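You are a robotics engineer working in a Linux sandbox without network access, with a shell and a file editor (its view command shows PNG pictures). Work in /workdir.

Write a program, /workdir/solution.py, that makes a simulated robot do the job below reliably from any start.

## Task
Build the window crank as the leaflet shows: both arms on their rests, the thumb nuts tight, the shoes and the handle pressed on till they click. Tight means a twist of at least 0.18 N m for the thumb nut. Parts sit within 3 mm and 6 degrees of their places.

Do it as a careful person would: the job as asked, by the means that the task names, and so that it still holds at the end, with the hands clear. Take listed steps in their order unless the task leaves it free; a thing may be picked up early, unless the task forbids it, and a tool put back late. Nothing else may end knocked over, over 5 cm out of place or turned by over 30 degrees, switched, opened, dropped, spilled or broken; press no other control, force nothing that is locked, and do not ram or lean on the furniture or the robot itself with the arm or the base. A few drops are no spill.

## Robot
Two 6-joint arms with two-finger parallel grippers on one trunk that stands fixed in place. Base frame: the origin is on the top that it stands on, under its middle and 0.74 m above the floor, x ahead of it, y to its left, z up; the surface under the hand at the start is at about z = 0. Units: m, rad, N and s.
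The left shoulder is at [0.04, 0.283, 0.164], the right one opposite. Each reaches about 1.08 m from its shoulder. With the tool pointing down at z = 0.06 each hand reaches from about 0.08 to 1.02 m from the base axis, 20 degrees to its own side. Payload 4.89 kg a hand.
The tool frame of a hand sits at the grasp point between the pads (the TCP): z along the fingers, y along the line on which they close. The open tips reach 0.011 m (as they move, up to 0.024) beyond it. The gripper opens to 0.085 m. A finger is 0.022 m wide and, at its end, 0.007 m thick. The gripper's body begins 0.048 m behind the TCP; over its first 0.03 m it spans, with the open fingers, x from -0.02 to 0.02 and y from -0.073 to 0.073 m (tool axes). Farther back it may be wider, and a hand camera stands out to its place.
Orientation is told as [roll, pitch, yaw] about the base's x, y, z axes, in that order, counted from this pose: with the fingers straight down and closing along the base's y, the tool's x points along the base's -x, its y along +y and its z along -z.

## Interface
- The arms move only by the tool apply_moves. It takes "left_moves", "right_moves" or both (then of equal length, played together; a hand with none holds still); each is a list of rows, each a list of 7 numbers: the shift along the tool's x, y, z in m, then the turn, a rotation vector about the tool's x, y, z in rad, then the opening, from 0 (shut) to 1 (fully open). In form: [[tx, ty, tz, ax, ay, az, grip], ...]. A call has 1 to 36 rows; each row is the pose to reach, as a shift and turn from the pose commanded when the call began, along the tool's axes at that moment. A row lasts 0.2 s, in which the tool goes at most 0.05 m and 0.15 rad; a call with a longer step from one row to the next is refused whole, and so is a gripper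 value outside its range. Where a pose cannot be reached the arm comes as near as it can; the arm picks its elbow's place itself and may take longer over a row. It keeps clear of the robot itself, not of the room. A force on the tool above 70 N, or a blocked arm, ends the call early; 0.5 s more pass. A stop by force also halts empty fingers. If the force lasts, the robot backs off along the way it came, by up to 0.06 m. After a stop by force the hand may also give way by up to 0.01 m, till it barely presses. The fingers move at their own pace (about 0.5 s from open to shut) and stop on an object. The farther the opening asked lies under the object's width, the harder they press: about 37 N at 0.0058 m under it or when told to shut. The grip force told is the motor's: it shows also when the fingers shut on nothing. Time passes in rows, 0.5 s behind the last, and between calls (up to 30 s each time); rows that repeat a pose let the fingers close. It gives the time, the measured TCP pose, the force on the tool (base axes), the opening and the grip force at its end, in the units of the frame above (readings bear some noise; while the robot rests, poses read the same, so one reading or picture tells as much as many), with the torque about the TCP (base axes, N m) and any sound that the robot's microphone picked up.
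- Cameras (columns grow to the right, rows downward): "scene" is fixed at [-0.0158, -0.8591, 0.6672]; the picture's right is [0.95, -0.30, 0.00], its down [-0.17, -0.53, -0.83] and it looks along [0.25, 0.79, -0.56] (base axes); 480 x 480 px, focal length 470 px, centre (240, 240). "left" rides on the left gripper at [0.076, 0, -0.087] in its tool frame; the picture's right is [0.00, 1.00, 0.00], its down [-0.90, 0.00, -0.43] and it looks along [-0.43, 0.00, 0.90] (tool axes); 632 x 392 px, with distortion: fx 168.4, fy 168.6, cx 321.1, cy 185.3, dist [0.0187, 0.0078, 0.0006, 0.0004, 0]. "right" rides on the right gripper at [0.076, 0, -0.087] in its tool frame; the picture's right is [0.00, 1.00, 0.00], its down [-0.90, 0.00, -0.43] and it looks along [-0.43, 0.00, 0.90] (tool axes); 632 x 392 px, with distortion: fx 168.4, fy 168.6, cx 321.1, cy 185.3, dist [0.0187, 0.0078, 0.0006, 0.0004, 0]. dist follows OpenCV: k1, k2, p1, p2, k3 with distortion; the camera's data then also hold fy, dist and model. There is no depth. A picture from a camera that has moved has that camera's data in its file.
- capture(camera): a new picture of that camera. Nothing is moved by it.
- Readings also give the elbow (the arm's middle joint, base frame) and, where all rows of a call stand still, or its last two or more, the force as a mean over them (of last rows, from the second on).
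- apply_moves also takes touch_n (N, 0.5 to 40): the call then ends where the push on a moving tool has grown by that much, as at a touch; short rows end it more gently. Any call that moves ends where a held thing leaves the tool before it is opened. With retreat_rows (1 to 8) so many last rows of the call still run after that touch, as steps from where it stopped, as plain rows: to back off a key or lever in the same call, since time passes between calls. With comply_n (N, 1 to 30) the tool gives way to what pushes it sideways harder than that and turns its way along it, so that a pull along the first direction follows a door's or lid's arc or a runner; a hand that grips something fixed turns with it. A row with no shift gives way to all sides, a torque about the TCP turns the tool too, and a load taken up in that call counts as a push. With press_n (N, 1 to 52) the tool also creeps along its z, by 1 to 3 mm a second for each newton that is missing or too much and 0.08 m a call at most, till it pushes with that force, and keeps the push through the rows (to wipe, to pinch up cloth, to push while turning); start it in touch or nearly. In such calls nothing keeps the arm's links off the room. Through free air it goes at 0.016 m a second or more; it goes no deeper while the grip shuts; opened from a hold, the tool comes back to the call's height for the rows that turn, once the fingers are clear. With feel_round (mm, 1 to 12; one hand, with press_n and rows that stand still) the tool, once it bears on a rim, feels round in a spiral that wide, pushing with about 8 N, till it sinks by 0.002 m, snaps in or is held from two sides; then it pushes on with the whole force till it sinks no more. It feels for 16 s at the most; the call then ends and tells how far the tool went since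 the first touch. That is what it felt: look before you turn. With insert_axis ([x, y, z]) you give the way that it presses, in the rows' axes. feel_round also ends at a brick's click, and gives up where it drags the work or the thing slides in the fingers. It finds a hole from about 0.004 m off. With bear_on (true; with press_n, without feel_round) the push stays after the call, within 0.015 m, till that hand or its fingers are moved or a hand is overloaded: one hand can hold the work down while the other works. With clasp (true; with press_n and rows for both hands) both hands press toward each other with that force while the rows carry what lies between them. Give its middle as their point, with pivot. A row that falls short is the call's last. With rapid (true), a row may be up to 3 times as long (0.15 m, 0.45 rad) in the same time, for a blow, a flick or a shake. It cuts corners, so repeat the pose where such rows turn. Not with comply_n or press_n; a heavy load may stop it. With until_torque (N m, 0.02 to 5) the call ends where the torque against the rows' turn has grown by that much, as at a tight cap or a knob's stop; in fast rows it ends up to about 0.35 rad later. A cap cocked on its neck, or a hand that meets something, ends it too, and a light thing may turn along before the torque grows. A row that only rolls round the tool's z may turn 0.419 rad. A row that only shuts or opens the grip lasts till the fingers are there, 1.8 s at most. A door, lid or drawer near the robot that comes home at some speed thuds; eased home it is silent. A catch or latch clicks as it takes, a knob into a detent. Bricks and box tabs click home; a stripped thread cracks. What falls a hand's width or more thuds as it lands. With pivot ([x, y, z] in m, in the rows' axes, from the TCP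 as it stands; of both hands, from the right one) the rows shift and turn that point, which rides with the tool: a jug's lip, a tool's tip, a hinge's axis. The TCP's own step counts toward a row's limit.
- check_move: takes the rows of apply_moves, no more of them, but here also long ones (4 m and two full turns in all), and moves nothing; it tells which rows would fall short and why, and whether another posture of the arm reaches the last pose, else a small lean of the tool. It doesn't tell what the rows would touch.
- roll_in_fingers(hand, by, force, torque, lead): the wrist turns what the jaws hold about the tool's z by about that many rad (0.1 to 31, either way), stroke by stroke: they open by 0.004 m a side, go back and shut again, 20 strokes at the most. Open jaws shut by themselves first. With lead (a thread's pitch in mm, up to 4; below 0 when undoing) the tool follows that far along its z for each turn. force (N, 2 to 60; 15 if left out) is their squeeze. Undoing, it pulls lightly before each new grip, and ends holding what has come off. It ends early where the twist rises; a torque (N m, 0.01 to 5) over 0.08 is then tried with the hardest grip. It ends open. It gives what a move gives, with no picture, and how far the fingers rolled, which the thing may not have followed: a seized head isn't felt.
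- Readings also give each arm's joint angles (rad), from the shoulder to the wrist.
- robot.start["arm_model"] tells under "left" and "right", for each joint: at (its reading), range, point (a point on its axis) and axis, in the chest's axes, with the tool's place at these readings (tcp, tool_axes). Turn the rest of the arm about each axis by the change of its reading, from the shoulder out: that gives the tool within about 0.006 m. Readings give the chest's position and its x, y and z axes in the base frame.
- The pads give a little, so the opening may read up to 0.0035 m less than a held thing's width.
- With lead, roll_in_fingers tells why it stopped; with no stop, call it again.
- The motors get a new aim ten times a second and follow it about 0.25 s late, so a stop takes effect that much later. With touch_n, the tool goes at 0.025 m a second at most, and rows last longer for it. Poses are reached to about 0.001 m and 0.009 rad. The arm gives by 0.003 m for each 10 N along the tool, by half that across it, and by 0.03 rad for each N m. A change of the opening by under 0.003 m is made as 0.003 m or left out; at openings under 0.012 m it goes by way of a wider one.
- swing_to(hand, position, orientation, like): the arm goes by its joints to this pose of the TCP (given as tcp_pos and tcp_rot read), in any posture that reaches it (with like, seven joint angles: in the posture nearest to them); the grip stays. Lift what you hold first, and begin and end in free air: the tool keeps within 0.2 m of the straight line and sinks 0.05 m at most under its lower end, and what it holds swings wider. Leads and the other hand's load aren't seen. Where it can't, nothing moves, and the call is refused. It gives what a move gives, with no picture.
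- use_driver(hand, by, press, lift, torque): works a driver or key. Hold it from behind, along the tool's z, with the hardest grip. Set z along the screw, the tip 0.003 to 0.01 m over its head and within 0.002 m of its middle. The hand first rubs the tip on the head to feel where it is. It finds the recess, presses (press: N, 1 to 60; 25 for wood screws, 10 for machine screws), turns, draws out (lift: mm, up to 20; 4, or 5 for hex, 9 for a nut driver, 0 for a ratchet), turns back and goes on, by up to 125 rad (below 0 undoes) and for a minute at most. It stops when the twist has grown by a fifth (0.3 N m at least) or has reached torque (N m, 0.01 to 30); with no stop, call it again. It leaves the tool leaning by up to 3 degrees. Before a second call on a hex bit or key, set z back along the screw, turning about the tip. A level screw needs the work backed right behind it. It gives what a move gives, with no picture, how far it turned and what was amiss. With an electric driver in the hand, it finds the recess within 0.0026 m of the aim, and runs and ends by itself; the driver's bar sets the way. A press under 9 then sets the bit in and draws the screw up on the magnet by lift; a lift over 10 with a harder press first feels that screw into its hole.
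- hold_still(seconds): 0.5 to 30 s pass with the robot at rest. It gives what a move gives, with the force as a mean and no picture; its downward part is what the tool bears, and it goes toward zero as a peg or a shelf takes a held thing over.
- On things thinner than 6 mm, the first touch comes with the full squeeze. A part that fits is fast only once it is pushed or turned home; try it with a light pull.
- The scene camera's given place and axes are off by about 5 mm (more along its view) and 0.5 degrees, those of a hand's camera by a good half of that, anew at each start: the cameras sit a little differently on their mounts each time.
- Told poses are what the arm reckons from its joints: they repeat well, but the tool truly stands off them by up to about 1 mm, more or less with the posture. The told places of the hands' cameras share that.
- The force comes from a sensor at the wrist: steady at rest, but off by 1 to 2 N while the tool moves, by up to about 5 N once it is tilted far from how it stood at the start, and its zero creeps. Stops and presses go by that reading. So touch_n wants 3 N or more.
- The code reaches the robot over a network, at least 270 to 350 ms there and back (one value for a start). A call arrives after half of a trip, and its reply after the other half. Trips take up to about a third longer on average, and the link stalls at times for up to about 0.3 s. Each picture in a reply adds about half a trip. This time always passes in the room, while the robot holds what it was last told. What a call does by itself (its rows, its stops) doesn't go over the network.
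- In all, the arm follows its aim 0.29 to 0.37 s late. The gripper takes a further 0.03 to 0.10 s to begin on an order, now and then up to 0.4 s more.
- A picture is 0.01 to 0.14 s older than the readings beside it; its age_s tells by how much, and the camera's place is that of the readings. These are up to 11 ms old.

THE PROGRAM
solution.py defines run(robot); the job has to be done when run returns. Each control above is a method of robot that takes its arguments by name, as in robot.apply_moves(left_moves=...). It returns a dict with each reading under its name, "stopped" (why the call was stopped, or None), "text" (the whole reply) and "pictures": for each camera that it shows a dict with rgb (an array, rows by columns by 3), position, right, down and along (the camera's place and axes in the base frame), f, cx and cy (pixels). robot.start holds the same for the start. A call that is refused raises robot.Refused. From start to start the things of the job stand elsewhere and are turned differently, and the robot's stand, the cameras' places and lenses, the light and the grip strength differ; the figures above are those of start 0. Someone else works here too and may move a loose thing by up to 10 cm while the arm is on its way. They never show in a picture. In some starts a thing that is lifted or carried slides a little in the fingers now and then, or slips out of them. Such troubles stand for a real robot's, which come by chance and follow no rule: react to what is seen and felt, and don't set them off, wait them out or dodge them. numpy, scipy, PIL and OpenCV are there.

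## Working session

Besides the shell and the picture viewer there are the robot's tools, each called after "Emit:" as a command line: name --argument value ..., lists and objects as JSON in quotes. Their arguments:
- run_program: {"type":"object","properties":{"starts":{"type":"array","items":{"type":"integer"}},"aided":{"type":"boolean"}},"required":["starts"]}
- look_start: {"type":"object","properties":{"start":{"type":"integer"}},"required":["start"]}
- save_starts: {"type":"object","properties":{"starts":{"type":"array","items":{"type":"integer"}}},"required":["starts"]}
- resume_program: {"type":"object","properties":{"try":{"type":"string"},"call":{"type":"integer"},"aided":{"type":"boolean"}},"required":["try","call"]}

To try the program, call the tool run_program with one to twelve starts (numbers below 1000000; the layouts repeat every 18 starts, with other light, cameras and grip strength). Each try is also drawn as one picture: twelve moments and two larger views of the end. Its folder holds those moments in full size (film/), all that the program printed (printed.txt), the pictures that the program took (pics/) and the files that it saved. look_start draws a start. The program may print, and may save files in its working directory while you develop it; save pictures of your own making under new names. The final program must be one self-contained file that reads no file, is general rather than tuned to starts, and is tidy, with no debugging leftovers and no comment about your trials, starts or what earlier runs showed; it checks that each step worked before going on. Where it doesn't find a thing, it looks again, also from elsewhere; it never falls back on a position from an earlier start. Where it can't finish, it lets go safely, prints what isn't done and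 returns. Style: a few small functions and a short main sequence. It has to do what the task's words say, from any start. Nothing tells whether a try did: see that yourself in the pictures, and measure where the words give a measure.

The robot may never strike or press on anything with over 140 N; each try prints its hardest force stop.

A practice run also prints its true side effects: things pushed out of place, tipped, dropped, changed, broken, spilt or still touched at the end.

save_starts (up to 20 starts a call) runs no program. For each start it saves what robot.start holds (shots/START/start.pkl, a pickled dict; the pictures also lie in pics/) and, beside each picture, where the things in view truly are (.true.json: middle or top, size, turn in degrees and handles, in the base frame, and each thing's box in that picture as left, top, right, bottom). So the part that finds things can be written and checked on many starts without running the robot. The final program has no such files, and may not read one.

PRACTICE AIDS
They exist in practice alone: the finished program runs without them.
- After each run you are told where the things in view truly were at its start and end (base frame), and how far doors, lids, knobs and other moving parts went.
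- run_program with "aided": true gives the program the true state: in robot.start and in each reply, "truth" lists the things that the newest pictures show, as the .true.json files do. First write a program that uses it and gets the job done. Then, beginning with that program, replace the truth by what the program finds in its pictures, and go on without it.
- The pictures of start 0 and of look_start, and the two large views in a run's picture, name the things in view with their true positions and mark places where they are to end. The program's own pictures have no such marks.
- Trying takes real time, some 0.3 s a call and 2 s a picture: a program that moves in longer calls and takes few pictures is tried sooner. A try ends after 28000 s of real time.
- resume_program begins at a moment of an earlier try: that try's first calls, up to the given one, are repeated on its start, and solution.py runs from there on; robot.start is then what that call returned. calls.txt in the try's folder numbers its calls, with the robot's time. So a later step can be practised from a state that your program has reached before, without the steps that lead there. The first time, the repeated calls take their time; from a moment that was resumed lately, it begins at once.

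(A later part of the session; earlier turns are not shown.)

```bash
cd /workdir && cat dev/trace.py dev/ck.py dev/show.py; ./tr 032_90 11 110
```

```text
# ================= dev tracing (not part of the final program)
import pickle,time,traceback,os,glob
np.set_printoptions(suppress=True,linewidth=170,precision=1)
INJECT=None;ARMED=[False,0];RND=np.random.default_rng(int(time.time()));CALLS=[0];TRUTH=[None];LOG=[];VERB=int(os.environ.get('VERB',1))
OUT=open('trace.txt','w');_print=print
def print(*a,**k):
    _print(*a,**k,file=OUT,flush=True)
    if a and str(a[0]).startswith(('Trouble','cpu','Not','Done')): _print(*a,**k)
class Rec:
    def __init__(s,r): s.r=r;s.start=r.start;s.Refused=r.Refused
    def __getattr__(s,n):
        def f(**k):
            mv=[a for a in k if a.endswith('_moves')]
            if INJECT and n=='apply_moves' and ARMED[0] and len(k)==1 and len(k[mv[0]])>5:
                ARMED[0]=False;rows=k[mv[0]];j=int(RND.integers(0,min(len(rows)-1,INJECT[1])))
                rows=rows[:j]+[r[:6]+[min(1,ARMED[1]/FULL+.15)] for r in rows[j:j+4]]
                s.r.apply_moves(**{mv[0]:rows});d=s.r.apply_moves(**{mv[0]:[[0]*7]*3});CALLS[0]+=2;print(f"  #{CALLS[0]} INJECTED drop at row {j}")
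                return dict(d,stopped='the held thing left the tool')
            d=getattr(s.r,n)(**k);CALLS[0]+=1
            if n=='capture': TRUTH[0]=d.get('truth')
            side=k.get('hand') or k.get('camera') or ('left' if 'left_moves' in k else 'right')
            opts={a:b for a,b in k.items() if not a.endswith('_moves') and a not in('insert_axis','hand','by','force','torque','lead')}
            if n=='check_move':
                if 'fall short' in d['text']: print(f"  #{CALLS[0]} check",re.sub(r'(, \d+)+','',d['text'])[:150])
            elif n!='capture' and (d['stopped'] or n[:4]=='roll' or (opts and list(opts)!=['touch_n']) or d.get('heard') or 'short' in d['text'] or 'near as' in d['text'] ):
                extra=[l.split('; the commanded')[0].replace('the force on the tool changed by as much as was asked','touch') for l in d['text'].split('\n') if not l.startswith(('left_','right_','clock','chest','truth','stops so far')) and 'joints allow' not in l]
                print(f"  #{CALLS[0]} check",d['text'][:400]) if n=='check_move' else print(f"  #{CALLS[0]} {n[:5]} {side[0]} {opts} p{np.array(d[side+'_tcp_pos'])*1e3} f{np.array(d[side+'_force'])} o{d[side+'_opening']*1e3:.1f}",' | '.join(extra)[:420])
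            return d
        return f
def pose_text(T): return f"{T[:3,3]*1e3} tilt{angle_between(T[:3,2],Z)/DEG:.0f}"
def wrap(name,after):
    f=globals()[name]
    def g(*a,**k):
        t=time.process_time();r=f(*a,**k);after(r,time.process_time()-t,*a,**k);return r
    globals()[name]=g
def off(kind,T,R=np.eye(3)):
    tr=TRUTH[0]
    if not tr: return ''
    while isinstance(tr,dict): tr=tr.get('things') or list(tr.values())[0]
    sk=SHAPES[kind].skin;m=carry(T,(sk.min(0)+sk.max(0))/2);c=[t for t in tr if kind in t['name'] and 'board' not in t['name']]
    if not c: return ''
    t=min(c,key=lambda t:np.linalg.norm(t['centre']-m));return f" ERR{(m-t['centre'])@R*1e3} t{t.get('tilt')}/{angle_between(T[:3,2],Z)/DEG:.0f}"
_ch=check_hold
def check_hold(cell,hand,view):
    tip=hand.pose@shift(0,0,.02);T0=hand.load.pose;t=time.process_time();_ch(cell,hand,view);T=hand.load.pose;d=difference(inv(tip)@T@inv(T0)@tip,np.eye(4));sh=hand.load.shape
    print(f"  #{CALLS[0]} HOLD {hand.load.kind} x{hand.hold[0,3]*1e3:.0f} d{d[:3]*1e3} r{d[3:]/DEG} ev{evidence(sh,T0,[view]):.0f}>{evidence(sh,T,[view]):.0f}{off(hand.load.kind,T,tip[:3,:3])} {time.process_time()-t:.0f}s");LOG[-1]['fits'].append((hand.load.kind,T));LOG[-1]['still']=T0
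def _refit(r,t,cell,thing,view,leeway,start=None,**k):
    d=difference(r[0],thing.pose if start is None else start)
    if 'axes' in k: d=np.r_[d[:3]@k['axes'],d[3:]@k['axes']]
    print(f"  #{CALLS[0]} refit {thing.kind}{' held' if 'axes' in k else ''} d{d[:3]*1e3} r{d[3:]/DEG} s{r[1]:.2f}{off(thing.kind,r[0],k.get('axes',np.eye(3)))}");LOG[-1]['fits'].append((thing.kind,r[0]))
wrap('refit',_refit)
def _inspect(r,t,cell,part):
    print(f" #{CALLS[0]} inspect {part.kind} {r} {pose_text(part.pose)} {t:.0f}s{off(part.kind,part.pose)}")
    for e in LOG[-2:]: e['fits'].append((part.kind,part.pose))
wrap('inspect',_inspect)
wrap('plan',lambda r,t,cell,part,g,goals:print(f"  plan {part.kind} {t:.0f}s",r and f"{r.hand.side} cost{r.grip.cost:.1f} lean{angle_between((part.pose@r.grip.tool)[:3,2],-Z)/DEG:.0f}/{angle_between((r.goal@r.grip.tool)[:3,2],-Z)/DEG:.0f} goal{pose_text(r.goal)}"))
wrap('pick',lambda r,t,cell,part,hand,grip:print(f"  #{CALLS[0]} picked o{hand.opening*1e3:.1f}"))
def _arm(r,t,cell,part,hand,grip):
    ARMED[:]=bool(INJECT) and RND.random()<INJECT[0]*.4**DROPS.get(STEP[0],0),hand.opening
    if ARMED[0]: DROPS[STEP[0]]=DROPS.get(STEP[0],0)+1
DROPS={};STEP=[0];wrap('pick',_arm)
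wrap('calibrate',lambda r,t,cell,hand:print(f" cal {hand.side} skew{difference(hand.skew,np.eye(4))[:3]*1e3} base{cell.base.pose[:3,3]*1e3} yaw{rotvec(cell.base.pose)[2]/DEG:.1f}"))
wrap('notice',lambda r,t,cell,*a,**k:print(f" #{CALLS[0]} notice {t:.0f}s",*[f"{p.kind[:3]}{(p.middle[:2]*1e3).round().astype(int)}" for p in cell.things if p.kind in STOCK and p.seat is None]))
_look=Cell.look
def look(self,hand):
    v=_look(self,hand);pic=dict(v.picture);pic['rgb']=None
    LOG.append(dict(call=CALLS[0],pic=pic,side=hand.side,opening=hand.opening,mount=hand.mount,hue=hand.table_hue,balls=v.balls.astype(np.float32),pose=hand.pose,things=[(t.kind,t.pose) for t in self.things],fits=[],truth=TRUTH[0]))
    return v
Cell.look=look
def checkpoint(cell,k):
    pickle.dump(dict(k=k,calls=CALLS[0],things=[(t.kind,[n for n,s in SHAPES.items() if s is t.shape][0],t.pose,t.seat) for t in cell.things],gaps=cell.clutter_gaps.astype(np.float16),
        hands=[dict(mount=h.mount,table_hue=h.table_hue,skew=h.skew,gap=h.gap,aim=h.aim,arm=vars(h.arm)) for h in cell.hands]),open(f'ck{k}.pkl','wb'))
    print(f"== step {k} at call {CALLS[0]}")
def restore(robot,path):
    c=pickle.load(open(path,'rb'));CALLS[0]=c['calls']
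    if 'arm_model' not in robot.start:
        s=pickle.load(open('/workdir/shots/0/start.pkl','rb'));robot.start=dict(robot.start,arm_model=s['arm_model'])
    cell=Cell(robot);cell.things=[]
    for kind,sh,pose,seat in c['things']:
        t=Thing(kind,pose);t.shape=SHAPES[sh];t.seat=seat;cell.things.append(t)
    cell.base=cell.all('base')[0];cell.wall=cell.all('leaflet')[0].pose[0,3]+.16;cell.clutter_top,cell.clutter_gaps=.145,c['gaps'].astype(float)
    for h,d in zip(cell.hands,c['hands']): vars(h.arm).update(d.pop('arm'));vars(h).update(d)
    return cell,c['k']
def judge(cell):
    tr=[]
    for h in cell.hands: cell.park(h)
    for f in (-Z+.6*cell.base.pose[:3,1],):
        cell.look_at(cell.base.middle+.04*Z,.24,facing=f);t=TRUTH[0]
        while isinstance(t,dict): t=t.get('things') or list(t.values())[0]
        tr+=t or []
    b=[t for t in tr if 'base' in t['name']]
    if not b: return
    B=shift(*b[0]['centre'][:2],0)@turn(b[0]['yaw']*DEG*Z);want=dict(worm=(0,-15,80),arm=(88.5,0,85),cover=(0,0,92),nut=(31.5,0,109),shoe=(156.7,0,89),handle=(0,-75,53));out=[]
    for t in tr:
        for k,w in want.items():
            if k in t['name'] and 'board' not in t['name']:
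                p=carry(inv(B),t['centre'])*1e3;p[0]=abs(p[0]);e=np.linalg.norm(p-w);out.append(f"{k[:3]}{e:.0f}"+(f"/t{t['tilt']}" if k not in('worm','handle') and t['tilt']>2 else ''))
    _print('judge',*out)
def run(robot):
    robot=Rec(robot)
    try:
        if RESUME: cell,k0=restore(robot,RESUME)
        else: cell=Cell(robot);k0=0
        for k,(name,step) in enumerate(STEPS):
            STEP[0]=k
            if k>=k0 and k<STOP:
                if k: checkpoint(cell,k)
                print(name);attempt(cell,step)
        checkpoint(cell,min(STOP,len(STEPS)))
        if 'experiment' in globals(): experiment(cell)
        elif TRUTH[0]: judge(cell)
    except Exception as e: print(traceback.format_exc()[-1500:]);_print('FAILED',STEP[0],repr(e),traceback.format_exc()[-500:]*(not isinstance(e,Trouble)))
    finally: pickle.dump(LOG,open('log.pkl','wb'));print('cpu',round(time.process_time()),'calls',CALLS[0]);OUT.close()
exec(open('/workdir/dev/show.py').read().split("if __name__")[0])
def world(run,k):
    p=glob.glob('/workdir/runs/'+run.replace('_','_start'))[0];c=pickle.load(open(f'{p}/ck{k}.pkl','rb'))
    cell=Cell(types.SimpleNamespace(start=pickle.load(open('/workdir/shots/0/start.pkl','rb'))));cell.things=[]
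    for kind,sh,pose,seat in c['things']:
        t=Thing(kind,pose);t.shape=SHAPES[sh];t.seat=seat;cell.things.append(t)
    cell.base=cell.all('base')[0];cell.wall=cell.all('leaflet')[0].pose[0,3]+.16;cell.clutter_top,cell.clutter_gaps=.145,c['gaps'].astype(float)
    for h,d in zip(cell.hands,c['hands']): vars(h.arm).update(d.pop('arm'));vars(h).update(d)
    return cell
lean=lambda T:angle_between(T[:3,2],-Z)/DEG
def truth(e):
    t=e.get('truth')
    while isinstance(t,dict): t=t.get('things') or list(t.values())[0]
    return t or []
# show.py RUN call[:zoomwidth] ... ; draws the fits of these pictures
exec(open('/workdir/dev/core.py').read())
np.set_printoptions(suppress=True,linewidth=170,precision=1)
def load(run):
    run=glob.glob(f'/workdir/runs/{run}*' if '_' not in run else '/workdir/runs/'+run.replace('_','_start'))[0];L={}
    fs=sorted([f for f in glob.glob(run+'/pics/*.png') if '/000_' not in f],key=lambda f:int(f.split('/')[-1].split('_')[0]))
    E=pickle.load(open(run+'/log.pkl','rb'))
    if len(fs)!=len(E): print('pictures',len(fs),'entries',len(E))
    for e,f in zip(E[::-1],fs[::-1]):
        e['file']=f;L[e['call']]=e
    return L
def view_of(e):
    f=e['file']
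    pic=dict(e['pic'],rgb=cv2.imread(f)[...,::-1].copy())
    return View(pic,types.SimpleNamespace(mount=e['mount'],opening=e['opening'],table_hue=e['hue'],side=e['side']),e['balls'].astype(float))
def things_of(e): return [Thing(k,T) for k,T in e['things']]
if __name__=='__main__':
    L=load(sys.argv[1]);ims=[]
    for a in sys.argv[2:]:
        c,*o=a.split(':');e=L[int(c)];v=view_of(e);items=[(SHAPES[k],T) for k,T in e['fits']]
        if 'n' in o: items=[]
        if 'all' in o: items=[(SHAPES[k],T) for k,T in e['things'] if k!='foot']
        w=[int(x) for x in o if x.isdigit()]
        if w:
            P=carry(e['fits'][-1][1],middle_of(e['fits'][-1][0])) if e['fits'] and 't' not in o else carry(v.tool,[0,0,.04])
            im=draw(v,items,P,w[0],w[0]*392/632,632/w[0]);im=cv2.resize(im,(632,392))
        else:
            P=carry(v.camera,[-.03,.06,1]);im=draw(v,items,P,632,392,1)
        cv2.putText(im,a,(4,14),0,.5,(255,255,0));ims.append(im)
    save('/tmp/a.png',grid(ims,2 if len(ims)<5 else 3))
== step 11 at call 439
shoe on
 #448 inspect shoe True [119.7 190.5 16.5] tilt0 2s ERR[-0.3 0.5 0.2] t0/0
 plan shoe 1s right cost0.5 lean0/0 goal[332.4 108.4 89.8] tilt0
 #452 refit shoe d[-0.6 -0.4 0.3] r[0 0 0.] s0.62 ERR[-0.8 0.1 0.5] t0/0
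 #456 refit shoe held d[0. 0.1 0. ] r[-0.1 0.1 0. ] s0.36 ERR[ 0.3 0.9 -0.5] t0/0
 #457 picked o18.0
 #460 refit base d[ 1.1 -2.1 0.1] r[ 0. 0 -0.3] s0.54 ERR[ 0.6 -1.1 0 ] t0/0
 #460 HOLD shoe x0 d[0 -0.4 0.2] r[0 0 0.] ev6>9 ERR[ 0.8 0 -0.7] t1/0 0s
 #460 refit arm held d[0. 0.2 0.2] r[0. 0. 0.3] s0.43 ERR[ 2.2 -0.9 0.1] t0/0
 #466 apply r {t5} p[332. 106.5 118.7] f[ 0.7 -0.4 0.6] o18.0 r11 touch
 #467 apply r {p8, f4} p[331.6 108.3 111.8] f[ 0.4 -1.6 0.6] o18.0 went: [0.0, 0.0019, 0.0002] | r2 SANK
 entered 1.7
 #470 refit base d[ 0.4 0 -0.1] r[0 0. 0.3] s0.49 ERR[ 1. -1.1 -0.1] t0/0
 sits shoe [-0.2 2.8 3.3] [ 0.7 -0.2 0. ] 0.61
 #474 refit base d[ 0.1 0. -0.2] r[0 0 0.1] s0.53 ERR[ 1.1 -1.1 -0.3] t0/0
 sits shoe [-1.6 -3.4 -0.3] [ 0.3 -0.6 0 ] 0.61
 #477 refit base d[-0.1 0.2 0 ] r[0 0. -0.1] s0.60 ERR[ 1. -0.9 -0.3] t0/0
 sits shoe [-1.5 4.4 -0.3] [-0.3 -0.5 0 ] 0.51
Trouble: the shoe is not on its seat
 #485 refit base d[ 1.6 -1.5 0. ] r[ 0. 0. -0.1] s0.62 ERR[ 0.9 -1.3 -0.6] t0/0
 sits shoe [-5.1 3.7 7.2] [-0.4 0.4 0. ] 0.52
 #488 refit base d[0.5 0.5 0.1] r[0 0 0.1] s0.53 ERR[ 1.4 -0.8 -0.5] t0/0
 sits shoe [-1.8 4.4 0.5] [0.6 0.9 0. ] 0.40
 #491 refit base d[ 0.2 -0.1 -0.1] r[0 0. 0.2] s0.52 ERR[ 1.7 -0.9 -0.6] t0/0
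 sits shoe [-1.7 -3.1 0.1] [ 0.2 -0.5 0 ] 0.52
 #497 inspect shoe False [333.5 106.5 89.7] tilt0 1s ERR[ 1.5 -1.5 -0.5] t0/0
 #505 inspect shoe True [129.7 295. 16.3] tilt0 2s ERR[0.7 1. 0.1] t0/0
 plan shoe 0s right cost0.6 lean15/15 goal[333.5 106.5 89.7] tilt0
 #511 refit shoe d[-0.8 -1.4 -0.1] r[ 0. 0 0.] s0.70 ERR[-0.1 -0.4 -0.1] t0/0
 #515 refit shoe held d[ 0.1 0.6 0 ] r[-0.1 0.1 0.3] s0.32 ERR[ 0.3 0.9 0 ] t0/0
 #516 picked o18.0
 #519 refit base d[-0.7 0.1 0.1] r[0 0. -0.3] s0.51 ERR[ 1. -0.8 -0.5] t0/0
 #519 HOLD shoe x-0 d[-0.3 -0.3 0. ] r[0 2.4 0. ] ev4>12 ERR[-0.3 0.6 0.2] t0/2 0s
 #519 refit arm held d[-0.3 0.1 0 ] r[ 0. 0 -0.4] s0.44 ERR[ 1.5 -0.5 -0.3] t0/0
 #525 apply r {t5} p[339.6 106.9 124.4] f[ 0.6 -0.5 1.1] o18.0 r4 touch
 #526 apply r {p8, f4} p[339.5 107.5 123.9] f[ 0. -3.6 7.9] o18.0 went: [-0.0001, 0.0007, -0.0001]
 entered 15.3
Trouble: the shoe does not go on
 #528 HOLD shoe x-0 d[0 0. 0.4] r[0 1.2 0. ] ev10>15 ERR[-0.4 -0.2 0.6] t1/1 0s
 #544 inspect shoe True [220.1 100. 7.7] tilt0 2s ERR[-0.9 0 0.5] t0/0
 plan shoe 0s left cost0.5 lean0/0 goal[333. 107.9 89.7] tilt0
 #550 refit shoe d[0 0.6 0.3] r[0 0 0.] s0.54 ERR[-0.9 0.6 0.8] t0/0
 #554 refit shoe held d[-0.2 -0.1 0 ] r[-0.1 0.1 0 ] s0.26 ERR[ 0.8 -0.3 -0.8] t0/0
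 #555 picked o18.0
 #558 refit base d[-0.8 -1.2 0.1] r[0 0. -0.2] s0.45 ERR[-0.8 -0.9 -0.5] t0/0
 #558 HOLD shoe x-0 d[-0.1 -0.5 0.1] r[-0.1 2.3 0. ] ev-5>-2 ERR[ 0.5 0.4 -0.4] t0/2 0s
 #558 refit arm held d[-0.9 0.3 0 ] r[0 0 0.3] s0.53 ERR[ 0.9 -0.9 0. ] t0/0
 #560 apply l {t5} p[331.8 108.5 126. ] f[-0.5 0.1 0.8] o18.0 r5 touch
 #561 apply l {p8, f4} p[331.9 108.7 125.6] f[ 0.7 -1.6 6.1] o18.0 went: [-0.0003, 0.0006, 0.0]
 entered 15.0
Trouble: the shoe does not go on
 #563 HOLD shoe x-0 d[-0.1 0 0.2] r[-0.1 1. 0. ] ev7>8 ERR[ 0.1 0.2 -0.1] t1/1 0s
 #578 inspect shoe True [221.4 99.3 7.4] tilt0 2s ERR[-0.6 0.3 0.2] t0/0
 plan shoe 0s right cost0.5 lean0/0 goal[332.9 108.7 89.7] tilt0
 #584 refit shoe d[-0.8 -0.6 0.3] r[0 0 0.] s0.53 ERR[-1.4 -0.3 0.5] t0/0
 #588 refit shoe held d[ 0. 0 -0.] r[ 0. 0 -0.] s0.26 ERR[ 0.5 0.2 -0.5] t0/0
 #589 picked o18.0
 #592 refit base d[ 0.7 -0.7 0.3] r[ 0. 0 -0.3] s0.47 ERR[ 0.3 -0.5 -0.3] t0/0
 #592 HOLD shoe x0 d[-0.1 0.3 0.3] r[-0.1 -0.1 0 ] ev-2>2 ERR[ 1.2 0.7 -0.3] t0/0 0s
 #592 refit arm held d[ 0.3 -0.3 0. ] r[ 0. 0. -1.] s0.32 ERR[ 0.7 -1. -0.1] t0/0
 #598 apply r {t5} p[334.3 107.6 125.3] f[ 0.6 -0.4 0.6] o18.0 r5 touch
 #599 apply r {p8, f4} p[334.3 108.5 125.1] f[ 0.5 -3.7 7.4] o18.0 went: [0.0, 0.0008, 0.0]
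 entered 15.0
Trouble: the shoe does not go on
 #601 HOLD shoe x-0 d[-0.2 -0.1 0 ] r[-0.1 -0.6 0 ] ev8>9 ERR[1. 0.7 0.2] t1/1 0s
 #616 inspect shoe True [220. 100.3 7.4] tilt0 2s ERR[0. 0.3 0.2] t0/0
 plan shoe 0s right cost0.3 lean0/0 goal[334.5 107.4 90.1] tilt0
 #620 refit shoe d[-0.5 -0.2 0.4] r[0 0 0.] s0.51 ERR[-0.5 0.1 0.5] t0/0
 #624 refit shoe held d[0.1 0.1 0. ] r[ 0.1 -0.1 0 ] s0.28 ERR[ 0.2 0.6 -0.5] t0/0
 #625 picked o17.7
 #628 refit base d[1.9 0.1 0.1] r[ 0. 0 -0.] s0.47 ERR[ 1.4 -0.7 -0.3] t0/0
 #628 HOLD shoe x0 d[ 0. -0.3 0. ] r[-0.1 1.6 0. ] ev2>6 ERR[ 0.3 0.4 -1.1] t1/2 0s
 #628 refit arm held d[ 0.2 0. 0 ] r[0 0 0.5] s0.52 ERR[ 1.2 0.1 0 ] t0/0
 #634 apply r {t5} p[332.4 107.3 124.3] f[ 0.3 -1. 1.1] o17.7 r5 touch
 #635 apply r {p8, f4} p[332.3 107.8 124. ] f[-0.6 -3.5 7.7] o17.7 went: [-0.0001, 0.0005, 0.0]
 entered 15.3
Trouble: the shoe does not go on
 #637 HOLD shoe x-0 d[-0.9 -0.3 -0.3] r[-0.1 -0.3 0. ] ev-11>14 ERR[ 0.6 -0.2 0.3] t1/0 0s
 #655 inspect shoe True [219.6 100.6 7.5] tilt0 5s ERR[-0.4 -0.4 0.3] t0/0
 plan shoe 1s left cost0.5 lean0/0 goal[333.3 107.3 90.1] tilt0
 #662 refit shoe d[0.4 0.4 0.2] r[ 0. 0 -0.] s0.47 ERR[0.1 0. 0.5] t0/0
 #666 refit shoe held d[ 0.2 -0.3 0 ] r[0 0.1 0 ] s0.21 ERR[ 0.2 -0.3 -0.5] t0/0
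 #667 picked o18.0
 #670 refit base d[-0.7 -0.2 0. ] r[0 0. -0.2] s0.43 ERR[-0.7 -0.8 -0.2] t0/0
 #670 HOLD shoe x0 d[-0.1 0.3 -0.1] r[-0.1 2.3 0. ] ev-6>-1 ERR[ 0.6 0.4 -1. ] t0/2 0s
 #670 refit arm held d[-0.2 0. 0 ] r[0 0 -0.8] s0.65 ERR[ 1.2 -0.9 0.3] t0/0
 #672 apply l {t5} p[334.2 107.7 125.7] f[-0.1 -0.8 -0.1] o18.0 r5 touch
 #673 apply l {p8, f4} p[333.5 106.7 125.3] f[0.4 0.2 7. ] o18.0 went: [-0.0006, -0.0007, -0.0001]
 entered 14.7
Trouble: the shoe does not go on
 #675 HOLD shoe x-0 d[-0.3 0.1 0.1] r[0 0.9 0. ] ev6>7 ERR[ 0.5 0.4 -1. ] t1/1 0s
 #690 inspect shoe True [220. 100.5 7.4] tilt0 2s ERR[0 0.5 0.2] t0/0
 plan shoe 0s right cost0.3 lean0/0 goal[335.3 108.1 89.9] tilt0
 #696 refit shoe d[-1.1 -0.4 0.4] r[0 0 0.] s0.51 ERR[-1.1 0.1 0.6] t0/0
 #700 refit shoe held d[ 0.1 0 0. ] r[0 0. 0.] s0.36 ERR[0 0.2 -0.5] t0/0
 #701 picked o17.7
 #704 refit base d[ 1.5 -0.5 0.1] r[ 0. 0 0.] s0.47 ERR[ 1. -0.6 -0.4] t0/0
 #704 HOLD shoe x0 d[ 0.2 -0.2 0.1] r[0 1.3 0. ] ev0>0 ERR[ 1.4 0.4 -0.4] t0/2 0s
 #704 refit arm held d[ 0.7 -0.4 -0.1] r[0 0. -2.6] s0.56 ERR[ 1.6 -0.3 -0.4] t0/0
 #710 apply r {t5} p[339.5 106.5 124.1] f[ 0.7 -0.5 1.4] o17.7 r4 touch
 #711 apply r {p8, f4} p[339.6 107.2 123.8] f[-1.1 -2.7 8. ] o17.7 went: [0.0, 0.0009, -0.0001]
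 entered 15.6
Trouble: the shoe does not go on
Traceback (most recent call last):
 File "solution.py", line 1902, in run
 print(name);attempt(cell,step)
 ~~~~~~~^^^^^^^^^^^
 File "solution.py", line 1779, in attempt
 raise Trouble(f"it failed {tries} times")
```

```bash
cd /workdir && for s in 91 93 95; do echo "##### $s"; ./tr 032_$s 11 400 150 | grep -v "refit base\|plan \|picked\|held d" | sed '/== step 15/,$d' | head -75; done
```

```text
##### 91
== step 11 at call 441
shoe on
 #448 inspect shoe True [467.6 326.5 7.4] tilt0 2s ERR[-0.4 0.5 0.1] t0/0
 #455 refit shoe d[-1.1 -0.1 0.1] r[ 0. 0 0.] s0.48 ERR[-1.5 0.4 0.2] t0/0
 #457 apply l {t5} p[466.4 326.9 32.6] f[ 0.6 -0.3 1.4] o27.2 r7 touch
Trouble: the fingers did not close on the shoe
 #471 inspect shoe True [467. 326.5 7.4] tilt0 2s ERR[-1. 0.5 0.2] t0/0
 #475 refit shoe d[-0.3 -0.1 0.2] r[ 0. 0 -0.] s0.50 ERR[-1.4 0.4 0.4] t0/0
 #477 apply l {t5} p[466.5 326.4 32.3] f[ 0.8 -0.5 0.7] o27.2 r7 touch
Trouble: the fingers did not close on the shoe
 #491 inspect shoe True [467. 326.4 7.3] tilt0 2s ERR[-1. 0.4 0.1] t0/0
 #495 refit shoe d[-0.2 -0.1 0.1] r[ 0. 0 -0.] s0.46 ERR[-1.3 0.3 0.2] t0/0
 #497 apply l {t5} p[466.4 326.5 32.7] f[ 0.6 -0.8 0.6] o27.2 r7 touch
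Trouble: the fingers did not close on the shoe
 #511 inspect shoe True [466.8 326.3 7.5] tilt0 3s ERR[-1.2 0.3 0.3] t0/0
 #515 refit shoe d[-0.2 0.1 0.2] r[ 0. 0 -0.] s0.51 ERR[-1.4 0.5 0.4] t0/0
 #523 HOLD shoe x4 d[-0.3 -0.4 0.4] r[ 0. 1.6 0 ] ev-2>3 ERR[ 1.5 -0.2 0.1] t0/2 0s
 entered 2.2
 sits shoe [-1.5 1.4 4.4] [0.7 1.4 0. ] 0.63
 sits shoe [-1. -3.2 -0.2] [ 1.1 0.9 0 ] 0.55
 sits shoe [-0.5 4.8 0.5] [0.7 1.1 0. ] 0.49
Trouble: the shoe is not on its seat
 sits shoe [-0.5 -2.9 0.5] [-0.6 0.3 0. ] 0.44
 sits shoe [-0.8 -1.5 0.2] [ 0.6 0.3 0 ] 0.44
== step 12 at call 550
shoe clicked
 pin [-156.7 2.1 90.9]
 pin [-156.4 -0.3 91.1]
 #574 apply l {t5} p[322.1 169.7 121.1] f[-0.1 -0.6 1.2] o0.0 r5 touch
 0.1:3:0.0 0.3:8:0.0 0.5:13:0.0 #578 apply l {} p[322.2 169.7 119.2] f[-2. 2.3 24.2] o0.0 heard: snap
 1.9:24:0.0
 pin [-156.4 -0.2 91. ]
== step 13 at call 584
shoe on
 #591 inspect shoe True [235.3 425.5 15.1] tilt180 2s ERR[-0.7 0.5 -0.7] t0/180
 #595 refit shoe d[0.8 0.6 0.4] r[0 0. -0.] s0.34 ERR[ 0.1 1.1 -0.3] t0/180
 #613 inspect shoe True [389.7 484.2 6.8] tilt0 2s ERR[-0.3 0.2 -0.4] t180/0
 #617 refit shoe d[-0.1 0.2 0.4] r[ 0. 0 0.] s0.61 ERR[-0.3 0.3 0. ] t180/0
 #625 HOLD shoe x0 d[ 0.7 -1.1 0.7] r[ 0. 0 0.] ev-16>10 ERR[-0.1 -0.7 1. ] t179/0 0s
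 #631 apply l {t5} p[ 318. -142.1 119.4] f[ 0.3 -0.6 0.6] o17.2 r11 touch
 #632 apply l {p8, f4} p[ 318. -142. 119.3] f[-1.8 -0.8 9. ] o16.8 went: [0.0001, 0.0001, -0.0001]
 entered 9.2
Trouble: the shoe does not go on
 #634 HOLD shoe x-0 d[-0.4 0.1 -0.2] r[0 0 -0.] ev-3>11 ERR[ 0.2 -0.4 0.6] t180/0 0s
 #649 inspect shoe True [ 429.4 -105.4 6.2] tilt180 2s ERR[-0.6 0.6 -0.5] t180/180
 #655 refit shoe d[1. 0.6 0.1] r[0 0 -0.] s0.64 ERR[ 0.3 1.2 -0.5] t180/180
 #657 apply r {t5} p[ 436.8 -129.4 29.1] f[-0.4 -0.1 1. ] o26.7 r5 touch
Trouble: the fingers did not close on the shoe
 #671 inspect shoe True [ 430. -105.4 7. ] tilt180 2s ERR[0. 0.6 0.3] t180/180
 #677 refit shoe d[-0.8 -0.1 -0.5] r[ 0. 0 -0.] s0.64 ERR[-0.7 0.6 -0.2] t180/180
 #697 inspect shoe True [ 433.5 -109.4 8.4] tilt89 5s ERR[-0.5 0.4 -0.6] t90/89
 #704 refit shoe d[ 0.7 0.3 -0.1] r[0 0 0.5] s0.52 ERR[ 0.2 0.7 -0.7] t90/89
 #721 inspect shoe True [ 434.3 -110.8 7.9] tilt0 2s ERR[0.3 0.2 0.6] t0/0
 #725 refit shoe d[-0.6 0.1 -0.1] r[ 0. 0 -0.] s0.61 ERR[-0.3 0.3 0.5] t0/0
 #733 HOLD shoe x0 d[0 -0.1 0.3] r[-0.1 -1.3 0 ] ev-1>1 ERR[-0.4 0. 0.1] t0/1 0s
 #739 apply r {t5} p[ 319.6 -142.2 118.8] f[-0.1 -0.6 0.1] o18.1 r10 touch
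 #740 apply r {p8, f4} p[ 320.7 -142.6 111.7] f[-1.5 -0.4 2.1] o18.1 went: [0.0009, -0.0002, -0.0066] | r2 SANK
 entered 1.8
 sits shoe [ 1.2 -0.4 2.9] [0 -0.8 0. ] 0.62
== step 14 at call 743
shoe clicked
 pin [156.9 2.3 91. ]
 pin [156.6 0.3 91.1]
 #764 apply r {t5} p[ 317.3 -141.5 121. ] f[-0.6 0. 1. ] o0.0 r5 touch
 0.0:3:0.0 0.3:8:0.0 0.5:13:0.0 #768 apply r {} p[ 317.5 -141.8 119.4] f[-3.7 -1.7 24.1] o0.0 heard: snap
 1.6:24:0.0
 pin [156.4 0.3 91.1]
##### 93
== step 11 at call 341
shoe on
 #353 inspect shoe True [159.8 332.5 8.7] tilt93 6s ERR[ 0.6 0.5 -0.3] t86/93
 #357 refit shoe d[-0.1 -0.2 0 ] r[0 0 -0.6] s0.71 ERR[ 0.5 0.3 -0.3] t86/93
 #375 inspect shoe True [376.5 -13.6 7. ] tilt180 3s ERR[0.5 0.4 0.3] t180/180
 #379 refit shoe d[ 0.1 -0.2 0.2] r[0 0 -0.] s0.55 ERR[0.6 0.2 0.5] t180/180
 #396 inspect shoe True [442.5 -27.2 7.9] tilt0 3s ERR[-0.5 -0.2 0.7] t0/0
 #400 refit shoe d[ 0.1 -0.2 0.3] r[ 0. 0 0.] s0.67 ERR[-0.4 -0.3 0.9] t0/0
 #408 HOLD shoe x-1 d[-0.4 -0.2 0.2] r[0 0.5 0. ] ev9>9 ERR[-0.1 -0.3 -0.3] t0/1 0s
 entered 2.3
 sits shoe [ 1.9 -3.8 4.4] [ 0.5 0.5 0 ] 0.57
 sits shoe [-0.4 -3.6 0.9] [ 0.7 0.4 0 ] 0.58
 sits shoe [-0.2 -4.2 1.1] [ 0.6 0.5 0 ] 0.59
Trouble: the shoe is not on its seat
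 sits shoe [-0.9 2.3 4.3] [ 0.2 -0.4 0. ] 0.60
 sits shoe [-0.5 1.9 1.6] [-0.6 0.7 0. ] 0.48
== step 12 at call 435
shoe clicked
 pin [-156.1 0.1 90.7]
 #443 apply r {t5} p[397.3 241.6 120.9] f[ 0.8 -0.6 0.8] o0.0 r5 touch
 0.1:3:0.0 0.2:6:0.0 0.4:10:0.0 #447 apply r {} p[397.5 241.6 119.3] f[ 0.2 0. 17.7] o0.0 heard: snap
 1.6:18:0.0
 pin [-155.9 0. 90.6]
== step 13 at call 453
shoe on
 #459 inspect shoe True [201.9 528.9 7.1] tilt0 3s ERR[-1.1 0.9 -0.2] t0/0
 #467 refit shoe d[ 0.1 -1. 0.1] r[0 0. 0.] s0.60 ERR[-1. 0 -0.1] t0/0
 #476 HOLD shoe x-0 d[-0.5 -0.1 0 ] r[0 0.1 0. ] ev-3>9 ERR[-1.8 -0.9 0.5] t1/0 0s
 #482 apply l {t5} p[236. -19.5 118.6] f[0.5 0.4 0.5] o18.0 r11 touch
 #483 apply l {p8, f4} p[236.2 -19.4 111.7] f[0.3 0.8 2. ] o18.0 went: [-0.0002, -0.0001, -0.0062] | r2 SANK
 entered 1.0
 sits shoe [-1.4 0 -0.5] [ 0. -0.7 0. ] 0.62
== step 14 at call 486
shoe clicked
 pin [156.3 1.3 90.8]
 #495 apply l {t5} p[232.8 -23.4 120.9] f[-0.2 -0.1 1.5] o0.0 r5 touch
 0.1:3:0.0 0.3:8:0.0 0.6:13:0.0 #499 apply l {} p[232.3 -23.8 119.3] f[-3.5 2.6 23.7] o0.0 heard: snap
 1.6:24:0.0
 pin [156.1 1.6 90.5]
##### 95
== step 11 at call 421
shoe on
 #430 inspect shoe True [210.7 241.8 17.1] tilt0 3s ERR[-0.3 -0.2 0.8] t0/0
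 #434 refit shoe d[-0.1 -0.1 0.4] r[ 0. 0 0.] s0.73 ERR[-0.4 -0.3 1.2] t0/0
 #442 HOLD shoe x0 d[-0.3 -0.4 0. ] r[0 0.5 0. ] ev13>20 ERR[ 0.6 -0.3 -0.4] t0/1 0s
 entered 2.5
 sits shoe [-2.4 -2.1 6.2] [-0.3 1.2 0 ] 0.58
 sits shoe [0.9 3.1 0.7] [0.1 1. 0. ] 0.55
 sits shoe [ 1.1 -4.5 1.2] [-0.4 0.5 0 ] 0.52
Trouble: the shoe is not on its seat
 sits shoe [ 2.3 -2.3 3.8] [-0.5 0.3 0 ] 0.48
 sits shoe [0.1 3.2 1.2] [-0.2 1. 0. ] 0.50
 sits shoe [ 0. -1.6 0.5] [ 0.1 1.4 0 ] 0.62
== step 12 at call 469
shoe clicked
 pin [-156.5 0 90.9]
 #477 apply r {t5} p[ 292.5 -141.1 121.2] f[0.2 0.3 1.3] o0.0 r5 touch
 0.1:3:0.0 0.3:8:0.0 0.5:13:0.0 #481 apply r {} p[ 292.7 -140.9 119.5] f[-2.3 -3.8 24.6] o0.0 heard: snap
 1.7:25:0.0
 pin [-156.3 0.6 90.8]
== step 13 at call 487
shoe on
 #494 inspect shoe True [202.6 410.4 17.7] tilt0 3s ERR[ 0.6 -0.6 1.5] t0/0
 #498 refit shoe d[-0.5 -0.3 0.1] r[ 0. 0 -0.] s0.78 ERR[ 0.1 -1. 1.5] t0/0
 #506 HOLD shoe x1 d[0. 0.2 0.5] r[0 1.5 0. ] ev1>13 ERR[ 0.4 0.2 -0.7] t0/2 0s
 entered 2.3
 sits shoe [-1.9 -3.7 1. ] [-0.7 -0.8 0. ] 0.62
 sits shoe [ 0.2 -0.4 -0.7] [ 0.8 0 0. ] 0.48
== step 14 at call 519
shoe clicked
 pin [156.1 0.3 91. ]
 #527 apply r {t5} p[365.3 162.5 121.5] f[ 0.3 -0.3 1.4] o0.0 r5 touch
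 0.1:3:0.0 0.3:7:0.0 0.5:11:0.0 #531 apply r {} p[365.7 162.8 119.6] f[-1.7 -1.3 19.5] o0.0 heard: snap
 1.9:20:0.0
 pin [155.9 0 91. ]
```

```bash
cd /workdir && for s in 94 99; do echo "##### $s"; ./tr 032_$s 11 400 150 | grep -v "refit base\|plan \|picked\|shoe held d" | sed '/== step 15/,$d' | head -85; done
```

```text
##### 94
== step 11 at call 367
shoe on
 #374 inspect shoe True [492.6 292.1 7.7] tilt0 2s ERR[ 0.6 -0.9 0.4] t0/0
 #381 refit shoe d[-1.2 1.1 0.2] r[ 0. 0 0.] s0.59 ERR[-0.6 0.2 0.6] t0/0
 #389 HOLD shoe x-0 d[-0.1 0.1 0.2] r[0 0.6 0. ] ev18>19 ERR[0 0.3 0.2] t0/1 0s
 #389 refit arm held d[0 0.6 0.3] r[0 0. 0.5] s0.60 ERR[ 1.8 -0.9 -0.2] t0/0
 #391 apply l {t5} p[362.2 165.8 119. ] f[ 1. -0.5 0.4] o18.1 r11 touch
 #392 apply l {p8, f4} p[361.6 168. 111.9] f[ 0.6 -2. 0.2] o18.1 went: [-0.0009, 0.0022, 0.0002] | r2 SANK
 entered 1.8
 sits shoe [-1.9 0.5 3. ] [ 0.2 0.4 0 ] 0.67
 sits shoe [-1.2 -2.9 0.8] [-0.5 0.3 0 ] 0.61
 sits shoe [-2. -3. 0.7] [-0.8 -0.4 0. ] 0.55
Trouble: the shoe is not on its seat
 sits shoe [-3.3 -0.5 3. ] [-0.2 1.5 0 ] 0.68
 sits shoe [-1.1 -3.3 0.3] [-0.4 0.3 0. ] 0.57
 sits shoe [-1.6 1.3 0.7] [-0.5 0.8 0. ] 0.54
== step 12 at call 416
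shoe clicked
 #419 refit arm held d[ 0.1 0 0 ] r[ 0. 0 0.6] s0.56 ERR[ 2.6 -0.9 -0.5] t0/0
 pin [-156.4 -1.3 91.2]
 #435 refit arm held d[ 0.1 -0.3 -0.2] r[ 0. 0 -0.4] s0.76 ERR[ 2.5 -0.7 -0.8] t0/0
 pin [-156.3 -0.8 91. ]
 #451 refit arm held d[ 0.2 0.1 -0.3] r[ 0. 0 -0.1] s0.75 ERR[ 1.7 -0.8 -1.2] t0/0
 pin [-156.2 -0.5 90.8]
 #456 apply l {t5} p[361.8 165.6 121.4] f[ 1.3 -0.3 0.1] o0.0 r5 touch
 0.1:2:0.0 0.4:6:0.0 0.7:12:0.0 #460 apply l {} p[362. 165.3 119.6] f[-3.2 -0.6 21.5] o0.0 heard: snap
 1.8:22:0.0
 #466 refit arm held d[ 0.1 0 -0.2] r[ 0. 0 -0.4] s0.75 ERR[ 2.2 -1.4 -1.6] t0/0
 pin [-156.1 0.3 90.5]
== step 13 at call 466
shoe on
 #475 inspect shoe True [221.5 356.1 16.9] tilt0 2s ERR[ 0.5 -0.9 0.6] t0/0
 #479 refit shoe d[-0.1 -0.2 0 ] r[ 0. 0 0.] s0.76 ERR[ 0.4 -1.1 0.6] t0/0
 #487 HOLD shoe x-0 d[-0.1 0.3 0.3] r[0 -1.9 0 ] ev-3>1 ERR[ 1. -0.4 0.1] t0/2 0s
 #487 refit arm held d[ 0.3 0.2 0 ] r[ 0. 0. -0.8] s0.47 ERR[-0.7 -1.7 -0.7] t0/0
 entered 2.3
 sits shoe [2. 2.5 3.8] [0.2 0.3 0. ] 0.68
 sits shoe [ 0.3 -3.8 0.4] [-0.3 -0.2 0 ] 0.63
 sits shoe [-0.2 4. 0.9] [-0.3 -1.3 0 ] 0.54
Trouble: the shoe is not on its seat
 sits shoe [-1.5 3. 3.8] [-0.4 -1. 0 ] 0.53
 sits shoe [ 0.5 -2.1 0.4] [-1.1 -0.7 0. ] 0.56
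== step 14 at call 514
shoe clicked
 #517 refit arm held d[-0.6 0.1 0. ] r[0 0 0.1] s0.60 ERR[-1.6 -0.1 -1.1] t0/0
 pin [156.2 -0.7 91. ]
 #533 refit arm held d[0 0.1 -0.1] r[0 0. -0.3] s0.74 ERR[-1.5 -0.3 -1.3] t0/0
 pin [156.2 -1.2 90.9]
 #549 refit arm held d[-0.2 0.2 0 ] r[0 0. -0.1] s0.74 ERR[-1.8 -0.2 -1.3] t0/0
 pin [156. -1.2 90.8]
Trouble: the arm does not lie straight on its rest
 #570 refit arm held d[ 0.2 -0.2 -0.1] r[0 0. 0.2] s0.61 ERR[-1.7 0.1 -1.3] t0/0
 pin [156.2 -0.9 90.7]
 #586 refit arm held d[ 0.1 0.1 0 ] r[0 0. -0.2] s0.78 ERR[-1.6 -0.1 -1.4] t0/0
 pin [156.3 -1.1 90.6]
 #602 refit arm held d[ 0. 0. -0.] r[0 0. -0.] s0.76 ERR[-1.6 -0.2 -1.5] t0/0
 pin [156.3 -1.1 90.6]
Trouble: the arm does not lie straight on its rest
 #623 refit arm held d[-0.2 -0.2 -0.1] r[0 0. 0.3] s0.65 ERR[-1.9 0. -1.5] t0/0
 pin [156.1 -0.7 90.5]
 #639 refit arm held d[-0.4 0.1 0. ] r[0 0. -0.2] s0.75 ERR[-2.1 -0.2 -1.6] t0/0
 pin [155.7 -1.1 90.5]
 #655 refit arm held d[ 0.1 0.1 -0.1] r[0 0. -0.1] s0.75 ERR[-2.2 -0.1 -1.7] t0/0
 pin [155.7 -1.2 90.4]
Trouble: the arm does not lie straight on its rest
 #672 refit arm held d[ 0.2 -0.1 -0.1] r[0 0. 0.2] s0.62 ERR[-1.6 -0.1 -1.7] t0/0
 pin [156. -0.8 90.3]
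 #688 refit arm held d[-0.2 0.2 0 ] r[0 0. -0.3] s0.74 ERR[-2.2 -0.1 -1.8] t0/0
 pin [155.7 -1.2 90.3]
 #704 refit arm held d[ 0.2 0 0 ] r[0 0. -0.] s0.74 ERR[-2. 0 -1.9] t0/0
 pin [155.9 -1.2 90.2]
Trouble: the arm does not lie straight on its rest
 #722 refit arm held d[-0.2 -0.2 -0.1] r[0 0. 0.4] s0.60 ERR[-2. 0.1 -1.8] t0/0
 pin [155.7 -0.5 90.2]
 #727 apply r {t5} p[ 266.8 -131.1 121. ] f[0.2 0. 1. ] o0.0 r4 touch
 0.1:3:0.0 0.4:8:0.0 0.6:13:0.0 0.8:24:0.0 1.1:40:0.0
Trouble: the shoe did not click
 #742 refit arm held d[ 0.2 0 -0.1] r[0 0. 0.2] s0.62 ERR[-1.3 -0.8 -1.9] t0/0
 pin [155.9 -0.1 90. ]
 #747 apply r {t5} p[ 266.9 -131.1 120.6] f[0.2 0.5 1.3] o0.0 r5 touch
 0.1:3:0.0 0.3:8:0.0 0.6:13:0.0 #751 apply r {} p[ 266.7 -131.1 118.7] f[-4.2 -3.6 25.5] o0.0 heard: snap
 1.9:26:0.0
 #757 refit arm held d[-0.1 0. 0 ] r[0 0. 0.3] s0.58 ERR[-1.7 -0.3 -1.9] t0/0
 pin [155.8 0.6 90. ]
##### 99
== step 11 at call 403
shoe on
 #422 inspect shoe True [202.1 276.9 17.4] tilt0 3s ERR[-0.9 -0.1 1.1] t0/0
 #426 refit shoe d[-0.2 0.3 0.2] r[ 0. 0. -0.] s0.72 ERR[-1. 0.2 1.4] t0/0
 #434 HOLD shoe x-0 d[0.1 0.4 0.4] r[ 0.1 -0.3 0. ] ev7>13 ERR[0 1. -0.5] t0/0 0s
 #434 refit arm held d[-0.1 0 0. ] r[0 0. 0.5] s0.72 ERR[ 2.7 -0.3 -0.2] t0/0
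 #440 apply r {t5} p[371.2 -61.3 119.7] f[ 0.2 0.1 -0.2] o17.5 r10 touch
 #441 apply r {p8, f4} p[370.9 -61.7 112.8] f[-0.1 -0.5 1. ] o17.5 went: [-0.0006, 0.0, -0.0066] | r2 SANK
 entered 2.7
 sits shoe [ 0.1 -1.1 1.7] [-0.4 1. 0 ] 0.62
== step 12 at call 444
shoe clicked
 #448 refit arm held d[0.2 0. 0.1] r[0 0. 0.] s0.83 ERR[2.3 0.6 0. ] t0/0
 pin [-156.4 -0.5 91.1]
 #453 apply r {t5} p[371.2 -61.5 122. ] f[-0.3 0.6 -0.3] o0.0 r5 touch
 0.1:2:0.0 0.3:6:0.0 0.5:12:0.0 0.9:23:0.0 1.1:39:0.0
Trouble: the shoe did not click
 #468 refit arm held d[0.1 0.2 0. ] r[0 0. 0.1] s0.86 ERR[2.6 0.3 0.1] t0/0
 pin [-156.2 -0.6 91.2]
 #473 apply r {t5} p[371.4 -61.3 121.9] f[0.8 0. 0.8] o0.0 r5 touch
 0.2:2:0.0 0.3:7:0.0 0.6:12:0.0 0.8:24:0.0 1.0:36:0.0
Trouble: the shoe did not click
 #488 refit arm held d[0.1 0.1 0. ] r[ 0. 0. -0.] s0.85 ERR[2.4 0.6 0.1] t0/0
 pin [-156.1 -0.5 91.2]
 #493 apply r {t5} p[371.2 -61.3 122.1] f[-0.1 -0.1 0.5] o0.0 r5 touch
 0.2:2:0.0 0.3:7:0.0 0.7:12:0.0 0.9:22:0.0 1.0:38:0.0
Trouble: the shoe did not click
 #508 refit arm held d[ 0. 0.2 0 ] r[0 0 0.2] s0.85 ERR[ 3.3 -0.1 0. ] t0/0
 pin [-156. -0.7 91.2]
 #524 refit arm held d[ 0. 0 -0.1] r[ 0. 0 -0.4] s0.77 ERR[ 2.2 -0.2 0 ] t0/0
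 pin [-156. 0. 91.1]
 #529 apply r {t5} p[370.6 -61.6 121.3] f[0.2 0.2 0.4] o0.0 r5 touch
 0.1:2:0.0 0.4:8:0.0 0.6:12:0.0 #533 apply r {} p[370.6 -61.4 119.3] f[-4.5 -3.1 22.6] o0.0 heard: snap
 2.0:23:0.0
 #539 refit arm held d[-0.2 -0.1 0 ] r[ 0. 0 -0.] s0.79 ERR[ 2.8 0.4 -0.1] t0/0
 pin [-156.2 0. 91.1]
== step 13 at call 539
shoe on
 #551 inspect shoe True [154. 312.2 16.2] tilt0 2s ERR[-1. 1.2 -0.1] t0/0
 #560 refit shoe d[ 0.1 -0.1 0.1] r[0 0. -0.] s0.70 ERR[-0.9 1.1 0 ] t0/0
 #568 HOLD shoe x-5 d[-0.4 0.3 -0.1] r[0 0.1 0 ] ev3>16 ERR[-0.6 0.6 -0.5] t0/0 0s
 #568 refit arm held d[ 0.2 -0.1 0.1] r[ 0. 0 0.6] s0.64 ERR[-0.9 -0.4 -0.1] t0/0
 entered 1.5
 sits shoe [ 0.3 -0.5 -0.9] [-0.1 0.1 0. ] 0.70
== step 14 at call 577
shoe clicked
 #581 refit arm held d[0 0.3 -0.1] r[ 0. 0. -0.1] s0.69 ERR[-1. 0.1 -0.3] t0/0
 pin [156.7 1.8 91. ]
 #597 refit arm held d[-0.3 0 0. ] r[ 0. 0 -1.1] s0.89 ERR[-0.2 -0.1 -0.3] t0/0
 pin [156.4 -0.6 91. ]
 #602 apply r {t5} p[144.1 153.6 121.2] f[-0.1 -0.3 1.6] o0.0 r5 touch
 0.1:2:0.0 0.3:7:0.0 0.4:11:0.0 #606 apply r {} p[144.4 153.7 119.4] f[ 0.3 -4.4 20.5] o0.0 heard: snap
 1.8:20:0.0
 #612 refit arm held d[-0.1 0.2 0.1] r[0 0 0.2] s0.87 ERR[-0.9 -0.5 -0.1] t0/0
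 pin [156.3 0.1 91.1]
```

```bash
cd /workdir && ./py dev/show.py 032_91 455:all 455:200:all 495:200:all 515:200:all
```

```text
(no output)
```

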